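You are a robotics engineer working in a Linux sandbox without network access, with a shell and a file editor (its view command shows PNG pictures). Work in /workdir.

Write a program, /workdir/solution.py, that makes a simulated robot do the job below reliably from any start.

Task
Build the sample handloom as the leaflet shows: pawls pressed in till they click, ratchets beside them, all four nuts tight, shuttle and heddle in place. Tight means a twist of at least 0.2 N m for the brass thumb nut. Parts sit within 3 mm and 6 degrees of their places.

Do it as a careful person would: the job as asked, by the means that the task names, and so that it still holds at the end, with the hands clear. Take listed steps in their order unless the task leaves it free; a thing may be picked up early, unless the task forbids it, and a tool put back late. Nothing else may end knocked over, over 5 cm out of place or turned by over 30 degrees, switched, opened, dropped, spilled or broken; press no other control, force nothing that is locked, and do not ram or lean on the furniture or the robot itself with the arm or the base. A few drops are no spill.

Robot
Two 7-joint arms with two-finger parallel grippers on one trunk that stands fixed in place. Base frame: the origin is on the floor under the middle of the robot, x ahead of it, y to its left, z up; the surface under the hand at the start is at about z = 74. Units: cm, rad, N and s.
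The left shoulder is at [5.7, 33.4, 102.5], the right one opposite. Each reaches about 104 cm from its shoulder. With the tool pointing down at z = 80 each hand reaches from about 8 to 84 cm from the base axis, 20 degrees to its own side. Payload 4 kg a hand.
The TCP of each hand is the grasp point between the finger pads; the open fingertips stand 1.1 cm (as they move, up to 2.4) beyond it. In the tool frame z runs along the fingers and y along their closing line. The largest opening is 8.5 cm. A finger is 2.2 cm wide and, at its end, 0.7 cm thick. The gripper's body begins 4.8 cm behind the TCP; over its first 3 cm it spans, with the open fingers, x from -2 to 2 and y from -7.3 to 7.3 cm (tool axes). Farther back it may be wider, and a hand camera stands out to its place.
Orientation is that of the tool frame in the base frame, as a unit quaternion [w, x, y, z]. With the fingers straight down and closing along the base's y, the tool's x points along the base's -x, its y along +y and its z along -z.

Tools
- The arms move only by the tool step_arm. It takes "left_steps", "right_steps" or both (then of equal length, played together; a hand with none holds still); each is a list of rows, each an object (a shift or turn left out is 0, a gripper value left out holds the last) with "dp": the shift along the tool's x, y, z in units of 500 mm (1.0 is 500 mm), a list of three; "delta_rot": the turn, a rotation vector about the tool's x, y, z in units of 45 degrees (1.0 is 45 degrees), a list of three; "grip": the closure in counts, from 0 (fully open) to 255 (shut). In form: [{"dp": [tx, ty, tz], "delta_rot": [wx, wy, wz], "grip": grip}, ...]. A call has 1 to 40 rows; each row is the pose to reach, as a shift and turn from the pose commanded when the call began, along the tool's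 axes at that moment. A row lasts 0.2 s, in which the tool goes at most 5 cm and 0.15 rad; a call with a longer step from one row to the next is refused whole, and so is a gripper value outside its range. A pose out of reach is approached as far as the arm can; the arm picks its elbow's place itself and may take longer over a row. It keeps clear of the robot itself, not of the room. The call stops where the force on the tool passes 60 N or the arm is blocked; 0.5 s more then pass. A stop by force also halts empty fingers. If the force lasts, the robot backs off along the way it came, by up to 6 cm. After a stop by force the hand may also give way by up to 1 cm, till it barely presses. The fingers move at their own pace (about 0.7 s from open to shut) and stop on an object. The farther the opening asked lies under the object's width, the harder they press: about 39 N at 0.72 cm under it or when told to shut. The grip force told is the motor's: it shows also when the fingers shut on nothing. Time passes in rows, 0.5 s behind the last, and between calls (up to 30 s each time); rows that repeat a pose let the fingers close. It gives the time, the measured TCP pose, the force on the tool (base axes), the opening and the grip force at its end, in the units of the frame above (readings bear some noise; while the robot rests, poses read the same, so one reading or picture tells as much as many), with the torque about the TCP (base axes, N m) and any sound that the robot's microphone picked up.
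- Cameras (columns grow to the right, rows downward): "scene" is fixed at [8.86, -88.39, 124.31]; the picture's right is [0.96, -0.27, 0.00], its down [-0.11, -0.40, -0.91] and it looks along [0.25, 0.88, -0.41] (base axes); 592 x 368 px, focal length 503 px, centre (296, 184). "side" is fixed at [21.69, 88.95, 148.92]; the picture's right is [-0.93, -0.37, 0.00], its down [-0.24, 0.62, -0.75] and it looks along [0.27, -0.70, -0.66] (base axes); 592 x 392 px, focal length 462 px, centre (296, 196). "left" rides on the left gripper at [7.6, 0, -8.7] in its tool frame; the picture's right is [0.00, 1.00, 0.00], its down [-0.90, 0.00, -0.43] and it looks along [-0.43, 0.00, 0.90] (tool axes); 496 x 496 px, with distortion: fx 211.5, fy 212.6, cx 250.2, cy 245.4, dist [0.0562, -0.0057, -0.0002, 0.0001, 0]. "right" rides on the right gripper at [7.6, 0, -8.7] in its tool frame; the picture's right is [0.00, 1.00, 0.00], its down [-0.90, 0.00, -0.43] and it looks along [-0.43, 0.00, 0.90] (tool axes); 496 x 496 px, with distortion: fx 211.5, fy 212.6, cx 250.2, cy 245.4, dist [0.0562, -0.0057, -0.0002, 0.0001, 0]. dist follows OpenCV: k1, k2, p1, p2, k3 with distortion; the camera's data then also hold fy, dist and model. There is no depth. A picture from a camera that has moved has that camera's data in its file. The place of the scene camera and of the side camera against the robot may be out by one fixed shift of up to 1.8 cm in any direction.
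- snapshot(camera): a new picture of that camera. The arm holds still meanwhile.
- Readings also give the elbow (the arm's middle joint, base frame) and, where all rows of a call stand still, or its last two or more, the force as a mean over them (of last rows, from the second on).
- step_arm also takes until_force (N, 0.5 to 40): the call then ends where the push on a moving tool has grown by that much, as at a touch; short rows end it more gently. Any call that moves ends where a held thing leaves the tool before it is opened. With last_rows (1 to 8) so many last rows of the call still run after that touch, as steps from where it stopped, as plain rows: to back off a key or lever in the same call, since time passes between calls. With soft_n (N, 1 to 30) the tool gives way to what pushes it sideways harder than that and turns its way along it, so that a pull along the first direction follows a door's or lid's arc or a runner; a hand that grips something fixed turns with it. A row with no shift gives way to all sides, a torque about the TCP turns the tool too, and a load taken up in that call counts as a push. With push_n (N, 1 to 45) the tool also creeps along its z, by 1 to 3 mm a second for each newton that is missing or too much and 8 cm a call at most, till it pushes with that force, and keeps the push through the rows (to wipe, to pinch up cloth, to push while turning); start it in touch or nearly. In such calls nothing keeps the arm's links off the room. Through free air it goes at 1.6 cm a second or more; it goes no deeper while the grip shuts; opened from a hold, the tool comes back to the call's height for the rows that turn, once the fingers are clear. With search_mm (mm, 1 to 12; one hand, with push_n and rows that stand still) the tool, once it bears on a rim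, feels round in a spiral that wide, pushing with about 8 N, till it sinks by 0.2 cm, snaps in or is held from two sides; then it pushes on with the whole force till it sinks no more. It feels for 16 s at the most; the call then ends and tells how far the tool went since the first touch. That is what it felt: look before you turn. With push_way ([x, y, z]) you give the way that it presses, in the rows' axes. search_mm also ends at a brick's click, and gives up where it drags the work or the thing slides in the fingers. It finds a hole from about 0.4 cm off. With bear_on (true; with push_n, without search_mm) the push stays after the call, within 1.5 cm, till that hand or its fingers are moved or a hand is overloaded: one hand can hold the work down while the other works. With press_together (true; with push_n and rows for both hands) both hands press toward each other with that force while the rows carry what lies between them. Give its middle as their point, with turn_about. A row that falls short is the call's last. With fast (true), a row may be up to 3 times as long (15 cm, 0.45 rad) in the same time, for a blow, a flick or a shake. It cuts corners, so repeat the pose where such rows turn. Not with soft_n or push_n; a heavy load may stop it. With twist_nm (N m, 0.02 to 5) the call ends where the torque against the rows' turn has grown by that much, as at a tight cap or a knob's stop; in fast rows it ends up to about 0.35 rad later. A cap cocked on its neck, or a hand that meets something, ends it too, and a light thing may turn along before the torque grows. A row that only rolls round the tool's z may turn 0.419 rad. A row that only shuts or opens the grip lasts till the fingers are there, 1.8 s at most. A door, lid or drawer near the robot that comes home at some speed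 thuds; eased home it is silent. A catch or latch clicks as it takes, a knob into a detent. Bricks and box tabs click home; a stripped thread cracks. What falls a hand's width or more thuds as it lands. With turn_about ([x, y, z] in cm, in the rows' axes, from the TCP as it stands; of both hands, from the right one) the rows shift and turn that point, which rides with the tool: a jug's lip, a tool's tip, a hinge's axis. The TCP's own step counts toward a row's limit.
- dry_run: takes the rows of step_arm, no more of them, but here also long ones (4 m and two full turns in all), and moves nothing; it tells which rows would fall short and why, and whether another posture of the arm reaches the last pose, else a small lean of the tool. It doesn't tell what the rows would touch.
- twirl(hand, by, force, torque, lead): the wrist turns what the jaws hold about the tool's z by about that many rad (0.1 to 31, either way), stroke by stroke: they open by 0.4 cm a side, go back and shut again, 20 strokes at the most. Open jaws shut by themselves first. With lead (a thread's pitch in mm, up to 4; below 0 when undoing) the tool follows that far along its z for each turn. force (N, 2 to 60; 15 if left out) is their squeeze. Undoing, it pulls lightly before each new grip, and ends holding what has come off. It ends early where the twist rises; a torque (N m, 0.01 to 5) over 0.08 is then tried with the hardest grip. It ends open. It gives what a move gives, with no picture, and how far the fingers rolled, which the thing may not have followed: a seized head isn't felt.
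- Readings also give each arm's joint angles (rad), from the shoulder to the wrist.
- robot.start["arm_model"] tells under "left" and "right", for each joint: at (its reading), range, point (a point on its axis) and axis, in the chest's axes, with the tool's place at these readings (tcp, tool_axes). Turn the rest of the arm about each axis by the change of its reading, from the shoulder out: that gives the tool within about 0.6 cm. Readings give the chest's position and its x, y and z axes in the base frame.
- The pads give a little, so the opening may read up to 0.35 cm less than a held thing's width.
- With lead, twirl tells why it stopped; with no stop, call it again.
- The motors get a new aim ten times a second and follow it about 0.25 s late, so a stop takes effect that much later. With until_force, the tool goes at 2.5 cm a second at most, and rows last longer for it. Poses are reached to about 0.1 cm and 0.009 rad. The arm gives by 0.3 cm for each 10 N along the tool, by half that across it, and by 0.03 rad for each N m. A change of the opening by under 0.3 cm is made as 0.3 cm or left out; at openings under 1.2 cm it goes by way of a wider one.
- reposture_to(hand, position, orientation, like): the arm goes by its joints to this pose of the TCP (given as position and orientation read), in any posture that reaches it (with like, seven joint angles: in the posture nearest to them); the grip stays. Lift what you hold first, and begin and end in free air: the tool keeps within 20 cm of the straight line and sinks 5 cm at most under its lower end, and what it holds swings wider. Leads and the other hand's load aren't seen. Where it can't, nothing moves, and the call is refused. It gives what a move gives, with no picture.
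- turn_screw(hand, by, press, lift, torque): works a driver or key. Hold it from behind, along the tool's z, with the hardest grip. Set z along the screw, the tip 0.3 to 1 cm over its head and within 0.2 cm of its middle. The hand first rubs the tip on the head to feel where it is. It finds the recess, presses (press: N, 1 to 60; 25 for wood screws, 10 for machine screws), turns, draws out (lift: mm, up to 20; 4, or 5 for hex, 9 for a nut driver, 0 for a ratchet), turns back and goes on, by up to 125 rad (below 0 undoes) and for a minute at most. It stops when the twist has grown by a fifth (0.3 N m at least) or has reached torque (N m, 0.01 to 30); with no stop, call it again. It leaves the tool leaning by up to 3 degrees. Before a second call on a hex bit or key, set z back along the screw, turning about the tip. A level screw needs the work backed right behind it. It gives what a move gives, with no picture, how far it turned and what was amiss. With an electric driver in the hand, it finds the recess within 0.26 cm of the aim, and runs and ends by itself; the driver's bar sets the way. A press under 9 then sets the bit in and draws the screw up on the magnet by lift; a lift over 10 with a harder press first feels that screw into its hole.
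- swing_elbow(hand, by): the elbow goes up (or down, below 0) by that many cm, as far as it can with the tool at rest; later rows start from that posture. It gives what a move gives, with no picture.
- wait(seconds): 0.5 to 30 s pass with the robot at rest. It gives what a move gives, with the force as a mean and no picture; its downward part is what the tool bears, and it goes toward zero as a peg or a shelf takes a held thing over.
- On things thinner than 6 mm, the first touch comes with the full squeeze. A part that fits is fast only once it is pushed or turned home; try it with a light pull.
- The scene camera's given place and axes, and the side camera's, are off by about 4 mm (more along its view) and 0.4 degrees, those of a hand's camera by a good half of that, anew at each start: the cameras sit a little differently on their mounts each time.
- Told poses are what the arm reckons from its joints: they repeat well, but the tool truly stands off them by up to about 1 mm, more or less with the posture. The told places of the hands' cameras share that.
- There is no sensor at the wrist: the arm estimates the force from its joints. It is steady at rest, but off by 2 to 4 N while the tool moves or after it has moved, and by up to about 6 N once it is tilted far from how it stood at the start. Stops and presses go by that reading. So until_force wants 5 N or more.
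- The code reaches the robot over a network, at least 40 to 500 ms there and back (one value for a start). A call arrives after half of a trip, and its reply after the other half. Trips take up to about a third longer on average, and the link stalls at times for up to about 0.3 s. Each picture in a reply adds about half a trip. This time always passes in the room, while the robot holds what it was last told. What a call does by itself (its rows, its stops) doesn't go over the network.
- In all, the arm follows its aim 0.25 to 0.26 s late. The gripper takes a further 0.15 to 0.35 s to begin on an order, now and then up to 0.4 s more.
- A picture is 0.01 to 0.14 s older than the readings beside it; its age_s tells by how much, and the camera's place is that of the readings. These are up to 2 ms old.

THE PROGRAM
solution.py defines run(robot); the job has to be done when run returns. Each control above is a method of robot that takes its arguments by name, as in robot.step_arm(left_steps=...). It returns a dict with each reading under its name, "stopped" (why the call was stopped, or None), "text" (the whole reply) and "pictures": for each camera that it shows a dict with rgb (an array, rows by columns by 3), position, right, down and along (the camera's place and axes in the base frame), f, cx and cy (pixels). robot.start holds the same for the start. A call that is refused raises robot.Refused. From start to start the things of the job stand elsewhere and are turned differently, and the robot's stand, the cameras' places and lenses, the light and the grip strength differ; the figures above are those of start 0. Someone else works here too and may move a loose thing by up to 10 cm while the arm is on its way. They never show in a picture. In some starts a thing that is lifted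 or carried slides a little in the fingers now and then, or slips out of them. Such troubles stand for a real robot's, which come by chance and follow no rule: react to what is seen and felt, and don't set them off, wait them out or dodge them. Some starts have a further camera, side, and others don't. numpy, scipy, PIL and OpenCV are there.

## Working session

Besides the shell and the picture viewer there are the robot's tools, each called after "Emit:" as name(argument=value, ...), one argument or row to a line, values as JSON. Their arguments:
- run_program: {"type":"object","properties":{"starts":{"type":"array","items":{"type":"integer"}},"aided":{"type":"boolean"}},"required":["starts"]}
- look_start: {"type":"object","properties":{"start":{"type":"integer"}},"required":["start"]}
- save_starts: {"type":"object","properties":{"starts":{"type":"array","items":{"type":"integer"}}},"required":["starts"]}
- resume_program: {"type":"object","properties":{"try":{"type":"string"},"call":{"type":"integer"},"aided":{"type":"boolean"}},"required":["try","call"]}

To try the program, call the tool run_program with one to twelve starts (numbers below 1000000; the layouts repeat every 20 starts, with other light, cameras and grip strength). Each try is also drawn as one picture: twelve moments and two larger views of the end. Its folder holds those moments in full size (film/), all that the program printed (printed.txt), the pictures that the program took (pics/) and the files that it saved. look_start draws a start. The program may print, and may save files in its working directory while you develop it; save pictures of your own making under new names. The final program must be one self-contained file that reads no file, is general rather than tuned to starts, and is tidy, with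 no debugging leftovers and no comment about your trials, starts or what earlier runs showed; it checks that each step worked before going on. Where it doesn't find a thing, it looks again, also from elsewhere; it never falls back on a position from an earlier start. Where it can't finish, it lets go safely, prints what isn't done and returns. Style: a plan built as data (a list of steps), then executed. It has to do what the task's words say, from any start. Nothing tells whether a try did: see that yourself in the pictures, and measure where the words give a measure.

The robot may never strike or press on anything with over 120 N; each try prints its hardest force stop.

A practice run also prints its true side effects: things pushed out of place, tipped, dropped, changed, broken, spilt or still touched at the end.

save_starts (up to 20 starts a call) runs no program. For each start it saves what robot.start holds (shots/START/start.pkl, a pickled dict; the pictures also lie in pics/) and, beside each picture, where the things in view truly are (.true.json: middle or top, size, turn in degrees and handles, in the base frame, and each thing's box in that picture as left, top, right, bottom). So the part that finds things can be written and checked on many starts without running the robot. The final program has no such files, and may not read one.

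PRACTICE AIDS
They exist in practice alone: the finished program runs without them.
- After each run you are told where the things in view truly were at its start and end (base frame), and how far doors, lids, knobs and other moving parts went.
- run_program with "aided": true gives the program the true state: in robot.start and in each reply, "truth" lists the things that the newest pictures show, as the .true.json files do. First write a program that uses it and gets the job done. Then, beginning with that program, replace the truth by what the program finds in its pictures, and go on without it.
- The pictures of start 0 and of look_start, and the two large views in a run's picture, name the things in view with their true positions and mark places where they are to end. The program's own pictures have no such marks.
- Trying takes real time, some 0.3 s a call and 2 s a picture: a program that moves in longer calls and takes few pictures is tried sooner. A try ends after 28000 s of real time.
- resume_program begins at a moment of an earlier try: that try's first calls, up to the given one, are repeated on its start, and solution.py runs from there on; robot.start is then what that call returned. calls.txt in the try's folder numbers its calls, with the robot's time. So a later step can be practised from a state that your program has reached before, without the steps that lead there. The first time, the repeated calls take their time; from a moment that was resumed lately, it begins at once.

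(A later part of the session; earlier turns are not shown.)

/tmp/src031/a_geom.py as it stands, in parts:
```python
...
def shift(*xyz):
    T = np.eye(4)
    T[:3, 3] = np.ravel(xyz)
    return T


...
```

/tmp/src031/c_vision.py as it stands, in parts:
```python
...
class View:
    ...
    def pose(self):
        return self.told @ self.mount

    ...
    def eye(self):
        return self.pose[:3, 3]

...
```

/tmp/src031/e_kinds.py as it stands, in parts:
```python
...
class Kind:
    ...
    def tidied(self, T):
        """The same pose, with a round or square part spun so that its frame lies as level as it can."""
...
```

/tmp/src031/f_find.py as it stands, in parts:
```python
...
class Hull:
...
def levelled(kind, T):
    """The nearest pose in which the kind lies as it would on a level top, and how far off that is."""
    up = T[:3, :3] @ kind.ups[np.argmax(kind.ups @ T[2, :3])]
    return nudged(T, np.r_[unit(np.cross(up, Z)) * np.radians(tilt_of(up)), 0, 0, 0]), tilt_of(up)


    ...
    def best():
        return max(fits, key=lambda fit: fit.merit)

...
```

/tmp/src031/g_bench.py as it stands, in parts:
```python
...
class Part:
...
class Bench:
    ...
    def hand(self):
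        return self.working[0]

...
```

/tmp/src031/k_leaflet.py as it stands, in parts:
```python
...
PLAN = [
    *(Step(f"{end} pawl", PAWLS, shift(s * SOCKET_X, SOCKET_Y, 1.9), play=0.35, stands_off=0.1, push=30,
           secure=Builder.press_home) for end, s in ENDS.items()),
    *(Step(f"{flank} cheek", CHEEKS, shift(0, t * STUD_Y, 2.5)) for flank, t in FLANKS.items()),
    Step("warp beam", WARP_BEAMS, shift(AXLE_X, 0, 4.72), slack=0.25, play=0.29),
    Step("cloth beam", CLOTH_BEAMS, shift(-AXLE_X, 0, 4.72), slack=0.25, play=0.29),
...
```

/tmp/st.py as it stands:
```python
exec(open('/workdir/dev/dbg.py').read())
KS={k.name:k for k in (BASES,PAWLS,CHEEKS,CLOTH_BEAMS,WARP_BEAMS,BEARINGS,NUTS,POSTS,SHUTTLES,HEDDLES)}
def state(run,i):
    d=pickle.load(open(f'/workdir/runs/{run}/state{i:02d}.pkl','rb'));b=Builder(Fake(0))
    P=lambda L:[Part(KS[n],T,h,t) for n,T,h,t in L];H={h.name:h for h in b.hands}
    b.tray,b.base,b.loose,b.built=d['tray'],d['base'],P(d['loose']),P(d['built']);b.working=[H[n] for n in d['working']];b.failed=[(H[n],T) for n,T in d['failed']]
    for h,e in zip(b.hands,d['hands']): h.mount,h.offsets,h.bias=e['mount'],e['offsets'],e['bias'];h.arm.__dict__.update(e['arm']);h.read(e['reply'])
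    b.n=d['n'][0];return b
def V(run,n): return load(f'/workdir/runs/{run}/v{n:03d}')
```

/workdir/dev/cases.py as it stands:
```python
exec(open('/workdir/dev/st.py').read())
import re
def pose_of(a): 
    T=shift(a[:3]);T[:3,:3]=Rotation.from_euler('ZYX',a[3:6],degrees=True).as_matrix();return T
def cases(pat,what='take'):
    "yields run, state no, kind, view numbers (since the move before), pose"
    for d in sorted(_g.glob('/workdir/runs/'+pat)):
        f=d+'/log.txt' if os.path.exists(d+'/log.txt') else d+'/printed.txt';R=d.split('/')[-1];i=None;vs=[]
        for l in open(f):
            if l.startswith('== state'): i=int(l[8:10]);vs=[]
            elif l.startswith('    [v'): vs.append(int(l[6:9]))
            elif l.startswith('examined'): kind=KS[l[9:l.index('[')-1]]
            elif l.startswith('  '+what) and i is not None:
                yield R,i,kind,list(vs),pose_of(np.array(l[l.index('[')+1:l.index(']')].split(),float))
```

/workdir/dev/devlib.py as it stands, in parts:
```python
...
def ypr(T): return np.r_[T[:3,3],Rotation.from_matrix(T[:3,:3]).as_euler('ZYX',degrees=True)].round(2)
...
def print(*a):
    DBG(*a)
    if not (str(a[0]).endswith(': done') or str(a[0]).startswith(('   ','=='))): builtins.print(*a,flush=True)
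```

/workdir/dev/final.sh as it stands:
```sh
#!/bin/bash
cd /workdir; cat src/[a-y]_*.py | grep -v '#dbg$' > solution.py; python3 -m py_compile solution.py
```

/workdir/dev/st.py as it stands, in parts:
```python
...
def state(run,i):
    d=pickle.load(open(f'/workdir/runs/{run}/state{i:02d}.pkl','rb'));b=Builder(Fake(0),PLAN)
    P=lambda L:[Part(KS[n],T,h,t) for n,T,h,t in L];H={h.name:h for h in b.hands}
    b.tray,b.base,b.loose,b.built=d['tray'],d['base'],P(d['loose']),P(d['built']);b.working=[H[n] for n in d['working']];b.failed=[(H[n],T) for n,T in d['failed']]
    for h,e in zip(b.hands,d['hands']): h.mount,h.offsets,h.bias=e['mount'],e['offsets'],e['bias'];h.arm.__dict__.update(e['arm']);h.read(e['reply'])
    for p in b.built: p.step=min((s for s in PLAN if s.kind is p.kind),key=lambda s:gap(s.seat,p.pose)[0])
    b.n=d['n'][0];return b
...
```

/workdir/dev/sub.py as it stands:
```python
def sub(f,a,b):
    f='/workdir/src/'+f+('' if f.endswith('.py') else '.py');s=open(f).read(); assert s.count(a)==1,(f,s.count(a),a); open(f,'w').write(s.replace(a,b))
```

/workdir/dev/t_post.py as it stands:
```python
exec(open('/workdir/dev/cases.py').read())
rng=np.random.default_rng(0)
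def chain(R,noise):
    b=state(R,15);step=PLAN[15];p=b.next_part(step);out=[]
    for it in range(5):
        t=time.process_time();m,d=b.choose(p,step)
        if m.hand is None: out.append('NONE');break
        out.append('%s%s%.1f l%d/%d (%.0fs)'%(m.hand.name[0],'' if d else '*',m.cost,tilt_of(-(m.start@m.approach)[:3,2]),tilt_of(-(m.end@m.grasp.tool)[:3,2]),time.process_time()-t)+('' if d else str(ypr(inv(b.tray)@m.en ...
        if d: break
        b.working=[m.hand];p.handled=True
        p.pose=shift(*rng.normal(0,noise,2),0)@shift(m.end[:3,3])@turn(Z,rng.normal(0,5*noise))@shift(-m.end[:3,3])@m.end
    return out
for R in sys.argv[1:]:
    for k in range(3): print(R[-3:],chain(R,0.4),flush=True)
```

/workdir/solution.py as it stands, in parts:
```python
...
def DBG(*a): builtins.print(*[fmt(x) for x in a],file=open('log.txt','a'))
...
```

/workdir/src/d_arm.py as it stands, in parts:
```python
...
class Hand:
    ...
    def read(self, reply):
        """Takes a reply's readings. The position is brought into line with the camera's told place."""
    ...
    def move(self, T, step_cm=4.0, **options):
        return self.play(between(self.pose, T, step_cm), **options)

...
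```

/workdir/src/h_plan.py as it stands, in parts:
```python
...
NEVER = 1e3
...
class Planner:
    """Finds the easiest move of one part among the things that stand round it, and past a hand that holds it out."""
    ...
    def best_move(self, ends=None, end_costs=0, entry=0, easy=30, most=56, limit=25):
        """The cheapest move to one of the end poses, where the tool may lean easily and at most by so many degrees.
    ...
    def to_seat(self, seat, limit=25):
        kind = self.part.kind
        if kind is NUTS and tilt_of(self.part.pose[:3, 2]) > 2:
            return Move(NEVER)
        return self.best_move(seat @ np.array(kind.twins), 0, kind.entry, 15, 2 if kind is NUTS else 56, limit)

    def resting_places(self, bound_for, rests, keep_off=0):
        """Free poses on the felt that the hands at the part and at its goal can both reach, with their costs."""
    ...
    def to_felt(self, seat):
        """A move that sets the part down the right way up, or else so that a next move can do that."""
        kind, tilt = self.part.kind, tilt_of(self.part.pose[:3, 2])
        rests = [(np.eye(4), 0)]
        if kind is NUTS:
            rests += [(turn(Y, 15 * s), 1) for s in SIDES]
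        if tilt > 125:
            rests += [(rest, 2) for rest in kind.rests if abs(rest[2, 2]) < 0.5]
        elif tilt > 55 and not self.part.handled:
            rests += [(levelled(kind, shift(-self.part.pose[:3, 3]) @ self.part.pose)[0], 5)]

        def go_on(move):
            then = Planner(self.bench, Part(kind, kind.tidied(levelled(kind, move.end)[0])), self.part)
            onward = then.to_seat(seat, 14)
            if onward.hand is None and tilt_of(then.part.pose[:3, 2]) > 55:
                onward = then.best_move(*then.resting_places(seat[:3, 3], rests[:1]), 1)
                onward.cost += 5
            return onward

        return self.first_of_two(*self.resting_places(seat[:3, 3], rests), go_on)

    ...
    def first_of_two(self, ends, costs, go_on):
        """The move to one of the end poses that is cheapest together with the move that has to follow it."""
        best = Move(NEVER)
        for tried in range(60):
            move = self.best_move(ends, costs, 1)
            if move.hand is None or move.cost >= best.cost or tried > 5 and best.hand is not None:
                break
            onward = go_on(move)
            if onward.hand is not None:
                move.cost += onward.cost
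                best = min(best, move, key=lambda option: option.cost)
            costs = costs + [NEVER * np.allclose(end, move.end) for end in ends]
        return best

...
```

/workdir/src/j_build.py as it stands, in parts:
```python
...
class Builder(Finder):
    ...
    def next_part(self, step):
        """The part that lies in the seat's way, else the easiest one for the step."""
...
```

```bash
cd /workdir; cat > /tmp/a.py <<'E'
exec(open('/workdir/dev/cases.py').read())
b=state('021_start78',15);step=PLAN[15];p=b.next_part(step);seat=b.base@step.seat;kind=p.kind
pl=Planner(b,p);rests=[(np.eye(4),0),(levelled(kind,shift(-p.pose[:3,3])@p.pose)[0],5)]
ends,costs=pl.resting_places(seat[:3,3],rests);print(len(ends),np.unique(ends[:,:2,3].round(),axis=0))
for tried in range(45):
    t=time.process_time()
    m=pl.best_move(ends,costs,1)
    if m.hand is None: break
    then=Planner(b,Part(kind,kind.tidied(levelled(kind,m.end)[0])),p)
    a=then.to_seat(seat,25);u=then.best_move(*then.resting_places(seat[:3,3],rests[:1]),1)
    f=lambda m:'-' if m.hand is None else '%s%.1f'%(m.hand.name[0],m.cost)
    print(f(m),ypr(m.end)[[0,1,3]].round(),'direct',f(a),'upright',f(u),'%.1fs'%(time.process_time()-t))
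    costs=costs+[NEVER*np.allclose(e,m.end) for e in ends]
E
OMP_NUM_THREADS=1 python3 -W ignore /tmp/a.py
```

```text
183 [[ 41.   1.]
 [ 41.   9.]
 [ 41.  17.]
 [ 43.  -5.]
 [ 47.  17.]
 [ 49. -25.]
 [ 53. -29.]
 [ 58. -25.]
 [ 59. -31.]]
l6.5 [ 41.  17. 178.] direct l11.9 upright r8.5 0.5s
l6.6 [  41.   17. -152.] direct - upright - 0.2s
l6.7 [  47.   17. -122.] direct - upright - 0.2s
l6.7 [ 41.  17. -32.] direct - upright - 0.1s
l6.7 [  41.    1. -152.] direct - upright - 0.2s
l6.8 [  47.   17. -152.] direct - upright - 0.2s
l6.8 [ 47.  17. -92.] direct - upright - 0.2s
l6.8 [  41.    9. -152.] direct - upright - 0.2s
l6.9 [41. 17. -2.] direct - upright - 0.1s
l6.9 [ 41.   1. 178.] direct r12.5 upright r8.9 0.2s
l6.9 [ 47.  17. -62.] direct - upright - 0.1s
l7.0 [ 41.   1. -32.] direct - upright - 0.2s
l7.1 [ 47.  17. -32.] direct - upright - 0.1s
l7.1 [ 41.   9. -32.] direct - upright - 0.2s
l7.2 [41.  1. -2.] direct l12.0 upright l8.2 0.2s
l7.2 [ 47.  17. 118.] direct r8.1 upright l5.1 0.2s
l7.2 [ 43.  -5. -92.] direct - upright - 0.2s
l7.3 [47. 17. 88.] direct - upright - 0.2s
l7.4 [47. 17. -2.] direct - upright - 0.1s
l7.5 [  58.  -25. -122.] direct - upright - 0.2s
l7.5 [  53.  -29. -152.] direct r9.2 upright r5.6 0.2s
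l7.6 [  53.  -29. -122.] direct r11.0 upright r7.3 0.2s
l7.6 [  58.  -25. -152.] direct r9.2 upright r5.5 0.2s
l7.7 [43. -5. 88.] direct r8.7 upright l5.5 0.3s
l7.8 [47. 17. 58.] direct - upright - 0.1s
l7.8 [ 49. -25. 178.] direct r9.2 upright r5.7 0.2s
l8.1 [  49.  -25. -152.] direct r9.2 upright r5.6 0.2s
l8.2 [ 49. -25. 148.] direct r9.5 upright r5.8 0.2s
l8.3 [ 49. -25. -62.] direct - upright - 0.2s
l8.4 [ 53. -29. -92.] direct - upright - 0.3s
l8.4 [ 58. -25. -92.] direct - upright - 0.1s
l8.7 [ 53. -29. 178.] direct r9.2 upright r5.7 0.2s
l8.8 [  59.  -31. -122.] direct - upright - 0.2s
l8.8 [ 47.  17. 178.] direct - upright - 0.2s
l8.9 [ 47.  17. 148.] direct - upright - 0.2s
l8.9 [  59.  -31. -152.] direct r9.4 upright r5.7 0.2s
l9.0 [ 41.   9. 178.] direct l11.8 upright l8.6 0.2s
l9.1 [47. 17. 28.] direct - upright - 0.1s
l9.3 [ 58. -25. 178.] direct r9.2 upright r5.6 0.2s
l9.5 [43. -5. 58.] direct l9.1 upright l5.7 0.2s
l9.6 [ 58. -25. 148.] direct r9.3 upright r5.6 0.3s
l9.7 [ 53. -29. 118.] direct r13.0 upright r9.1 0.2s
l9.7 [41.  9. -2.] direct l8.8 upright l5.0 0.2s
l9.7 [ 53. -29. 148.] direct r9.3 upright r5.6 0.2s
l9.7 [ 58. -25. 118.] direct r9.7 upright r5.9 0.2s
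```

```bash
cd /workdir; cat > /tmp/e.py <<'E'
exec(open('/workdir/dev/sub.py').read())
sub('h_plan','''            if move.hand is None or move.cost >= best.cost or tried > 5 and best.hand is not None:
                break
''','''            if move.hand is None or best.hand is not None and best.cost - move.cost < tried / 5:
                break
''')
sub('h_plan','''        """The move to one of the end poses that is cheapest together with the move that has to follow it."""
''','''        """The move to one of the end poses that is cheapest together with the move that has to follow it.

        The less there is left to gain, the sooner the search ends.
        """
''')
sub('h_plan','elif tilt > 55 and not self.part.handled:','elif tilt > 55:')
E
python3 /tmp/e.py; (OMP_NUM_THREADS=1 python3 -W ignore dev/t_post.py 021_start78 021_start72 > /tmp/s1.txt 2>&1 & OMP_NUM_THREADS=1 python3 -W ignore dev/t_post.py 025_start145 025_start159 > /tmp/s2.txt 2>&1; wait); cat /tmp/s1.txt /tmp/s2.txt
```

```text
t78 ['l*17.8 l15/14 (5s)[-12.  20. 118. -90.]', 'r8.1 l60/29 (0s)']
t78 ['l*17.8 l15/14 (5s)[-12.  20. 118. -90.]', 'r8.1 l60/29 (0s)']
t78 ['l*17.8 l15/14 (5s)[-12.  20. 118. -90.]', 'r8.1 l60/29 (0s)']
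t72 ['l*19.4 l14/15 (7s)[ -18.  -36. -153.  -90.]', 'r8.2 l59/30 (0s)']
t72 ['l*19.4 l14/15 (7s)[ -18.  -36. -153.  -90.]', 'r8.2 l59/30 (0s)']
t72 ['l*19.4 l14/15 (7s)[ -18.  -36. -153.  -90.]', 'r8.2 l59/30 (0s)']
145 ['l*20.0 l30/30 (4s)[ -18.  -36. -150.  -90.]', 'r8.9 l59/29 (0s)']
145 ['l*20.0 l30/30 (4s)[ -18.  -36. -150.  -90.]', 'r8.9 l59/29 (0s)']
145 ['l*20.0 l30/30 (4s)[ -18.  -36. -150.  -90.]', 'r10.2 l59/29 (0s)']
159 ['l*17.4 l0/0 (6s)[  -9.  -22. -114.  -90.]', 'r9.0 l44/44 (0s)']
159 ['l*17.4 l0/0 (6s)[  -9.  -22. -114.  -90.]', 'r9.0 l44/44 (0s)']
159 ['l*17.4 l0/0 (6s)[  -9.  -22. -114.  -90.]', 'r9.0 l44/44 (0s)']
```

```bash
cd /workdir; (OMP_NUM_THREADS=1 python3 -W ignore dev/t_sim.py 0 1 2 3 4 5 6 7 8 9 > /tmp/s1.txt 2>&1 &  OMP_NUM_THREADS=1 python3 -W ignore dev/t_sim.py 10 11 12 13 14 15 16 17 18 19 > /tmp/s2.txt 2>&1; wait); python3 - <<'E'
L=lambda *f:[l.split() for x in f for l in open(x)]
for a,b in zip(L('/tmp/s3.txt','/tmp/s4.txt'),L('/tmp/s1.txt','/tmp/s2.txt')):
    A=[w for w in a if ':' in w and w[0]!="'" and w[0]!='{'];B=[w for w in b if ':' in w and w[0]!="'" and w[0]!='{']
    print(a[0],[w for w in a if w.startswith('cpu')],[w for w in b if w.startswith('cpu')],[w for w in A if w not in B],'->',[w for w in B if w not in A],b[-1])
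E
```

```text
0 ['cpu31'] ['cpu47'] [] -> [] []
1 ['cpu37'] ['cpu38'] [] -> [] []
2 ['cpu17'] ['cpu16'] [] -> [] []
3 ['cpu13'] ['cpu13'] [] -> [] []
4 ['cpu30'] ['cpu33'] [] -> [] []
5 ['cpu28'] ['cpu41'] ['rhb:L*21.6', 'rhb:L*17.4', 'rhb:R0.1'] -> ['rhb:L*21.0', 'rhb:R8.6'] []
6 ['cpu22'] ['cpu23'] [] -> [] []
7 ['cpu22'] ['cpu24'] [] -> [] []
8 ['cpu23'] ['cpu23'] [] -> [] []
9 ['cpu33'] ['cpu33'] [] -> [] []
10 ['cpu28'] ['cpu29'] [] -> [] []
11 ['cpu18'] ['cpu19'] [] -> [] []
12 ['cpu20'] ['cpu37'] ['rhb:R8.9'] -> ['rhb:R8.5'] []
13 ['cpu17'] ['cpu17'] [] -> [] []
14 ['cpu13'] ['cpu13'] [] -> [] []
15 ['cpu28'] ['cpu26'] [] -> [] []
16 ['cpu31'] ['cpu30'] [] -> [] []
17 ['cpu27'] ['cpu30'] [] -> [] []
18 ['cpu28'] ['cpu49'] ['rhb:L*21.4', 'rhb:R11.6'] -> ['rhb:L*18.4', 'rhb:R7.8'] []
19 ['cpu23'] ['cpu39'] ['rhb:L*19.3', 'rhb:R10.4'] -> ['rhb:L*17.8', 'rhb:R8.7'] []
```

```bash
cd /workdir; dev/final.sh; awk 'length>120' solution.py | wc -l; grep -c "DBG\|#dbg" solution.py; rm -rf /tmp/src034; cp -r src /tmp/src034; cp solution.py dev/solution_034.py; diff dev/solution_031.py solution.py
```

```text
0
0
771,773d770
<     def stay(self, rows=1, opening=None, **options):
<         return self.play([self.pose] * rows, opening, **options)
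< 
775c772
<         self.stay(1, opening)
---
>         self.play([self.pose], opening)
777,779c774,777
<     def press(self, force, rows=5, **options):
<         """Pushes straight down with a force, whichever way the tool points."""
<         self.stay(rows, push_n=force, push_way=list(-self.pose[2, :3]), **options)
---
>     def press(self, force, rows=5, aside=np.zeros(3), **options):
>         """Pushes straight down with a force, whichever way the tool points, and shifts it aside meanwhile."""
>         poses = [shift(aside * min(row / 3, 1)) @ self.pose for row in range(1, rows + 1)]
>         self.play(poses, push_n=force, push_way=list(-self.pose[2, :3]), **options)
1577c1575
<         elif tilt > 55 and not self.part.handled:
---
>         elif tilt > 55:
1607c1605,1608
<         """The move to one of the end poses that is cheapest together with the move that has to follow it."""
---
>         """The move to one of the end poses that is cheapest together with the move that has to follow it.
> 
>         The less there is left to gain, the sooner the search ends.
>         """
1611c1612
<             if move.hand is None or move.cost >= best.cost or tried > 5 and best.hand is not None:
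---
>             if move.hand is None or best.hand is not None and best.cost - move.cost < tried / 5:
2171a2173
>         self.trying = hand, tools[index]
2178,2187c2180,2197
<         """Presses on a pawl's top with the shut fingers till it clicks, unless it has already."""
<         for force in (35, 45):
<             if not any(hand.clicked for hand in self.hands):
<                 tool = self.stand_over(step, 3, 0)
<                 self.hand.move(shift(0, 0, 1.2) @ tool, 1.5)
<                 self.hand.move(shift(0, 0, -0.3) @ tool, 0.15, until_force=7)
<                 self.hand.press(force, 8)
<                 self.hand.draw_back(STANDOFF)
<                 self.hand.grip(3)
<         return any(hand.clicked for hand in self.hands)
---
>         """Presses on a pawl's top with the shut fingers till it clicks, unless it has already.
> 
>         The arm gives sideways under the load, which would jam the pawl, so each push steers it back over the socket.
>         """
>         if any(hand.clicked for hand in self.hands):
>             return True
>         tool = self.stand_over(step, 3, 0)
>         hand = self.hand
>         hand.move(shift(0, 0, 1.2) @ tool, 1.5)
>         hand.move(shift(0, 0, -0.3) @ tool, 0.15, until_force=7)
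>         for force in (15, 25, 35, 35, 40, 45, 45, 45):
>             drift = (hand.pose - tool)[:3, 3] * (1, 1, 0)
>             if hand.clicked or norm(drift) > 1:
>                 break
>             hand.press(force, 7, aside=-drift)
>         hand.draw_back(2 * STANDOFF)
>         hand.grip(3)
>         return hand.clicked
```

Emit:
run_program(
  starts=[227],
)

```text
start 227: the program ran to its end; ended at 1724 s after 637 calls; force stops 0; side effects: none; picture: runs/034_start227/film.png
truly, at the start (base frame, cm): loom cheek middle [44.5, 20.0, 77.3], turned -90.0 degrees; heddle block middle [54.5, 36.0, 77.7], turned 90.0 degrees; loom cheek middle [44.5, 25.2, 77.3], turned -90.0 degrees; heddle block middle [63.1, 33.9, 76.7], turned 128.0 degrees; warp beam middle [41.2, -18.9, 77.2], turned -90.0 degrees; cloth beam middle [41.2, -26.6, 77.2], turned -90.0 degrees; bearing block middle [39.2, 36.2, 75.5], turned 1.0 degrees; bearing block middle [32.3, 44.0, 75.5], turned 38.0 degrees; bearing block middle [45.5, 36.0, 75.5], turned -90.0 degrees; bearing block middle [25.9, 41.7, 75.5], turned -28.0 degrees; rigid heddle middle [44.5, 30.5, 79.2], turned 0.0 degrees; orange stick shuttle middle [44.5, -33.5, 76.2], turned 0.0 degrees; ratchet pawl middle [27.5, -4.5, 78.0], turned -90.0 degrees; ratchet pawl middle [27.5, -10.5, 78.0], turned -90.0 degrees; brass thumb nut middle [33.4, -38.5, 75.6], turned -180.0 degrees; brass thumb nut middle [34.5, -44.5, 74.9], turned 76.0 degrees
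truly, at the end (base frame, cm): loom cheek middle [43.9, 14.0, 78.9], turned -91.0 degrees; heddle block middle [44.0, 14.0, 82.9], turned 89.0 degrees; loom cheek middle [43.5, -9.0, 78.9], turned -91.0 degrees; heddle block middle [43.5, -9.0, 82.9], turned -91.0 degrees; warp beam middle [53.6, 0.8, 81.1], turned 179.0 degrees; cloth beam middle [33.7, 0.9, 81.1], turned 179.0 degrees; bearing block middle [35.1, 14.2, 82.1], turned 89.0 degrees; bearing block middle [52.8, 13.8, 82.1], turned -91.0 degrees; bearing block middle [52.4, -9.1, 82.1], turned -87.0 degrees; bearing block middle [34.5, -8.8, 82.1], turned 89.0 degrees; rigid heddle middle [43.7, 2.5, 86.6], turned 89.0 degrees; orange stick shuttle middle [39.9, 2.5, 81.1], turned -91.0 degrees; ratchet pawl middle [50.4, -11.8, 78.3], turned -91.0 degrees; ratchet pawl middle [36.3, -11.5, 78.3], turned -92.0 degrees; brass thumb nut middle [50.6, -9.2, 83.6], turned 160.0 degrees; brass thumb nut middle [36.2, -8.9, 83.6], turned 59.0 degrees
back pawl: done
front pawl: done
left cheek: done
right cheek: done
warp beam: done
cloth beam: done
back left bearing block: done
front left bearing block: done
back right bearing block: done
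front right bearing block: done
back left nut: done
front left nut: done
back right nut: done
front right nut: done
left heddle block: done
right heddle block: done
shuttle: done
heddle: done
```

```bash
cd /workdir; cmp solution.py dev/solution_034.py && echo same
```

```text
same
```

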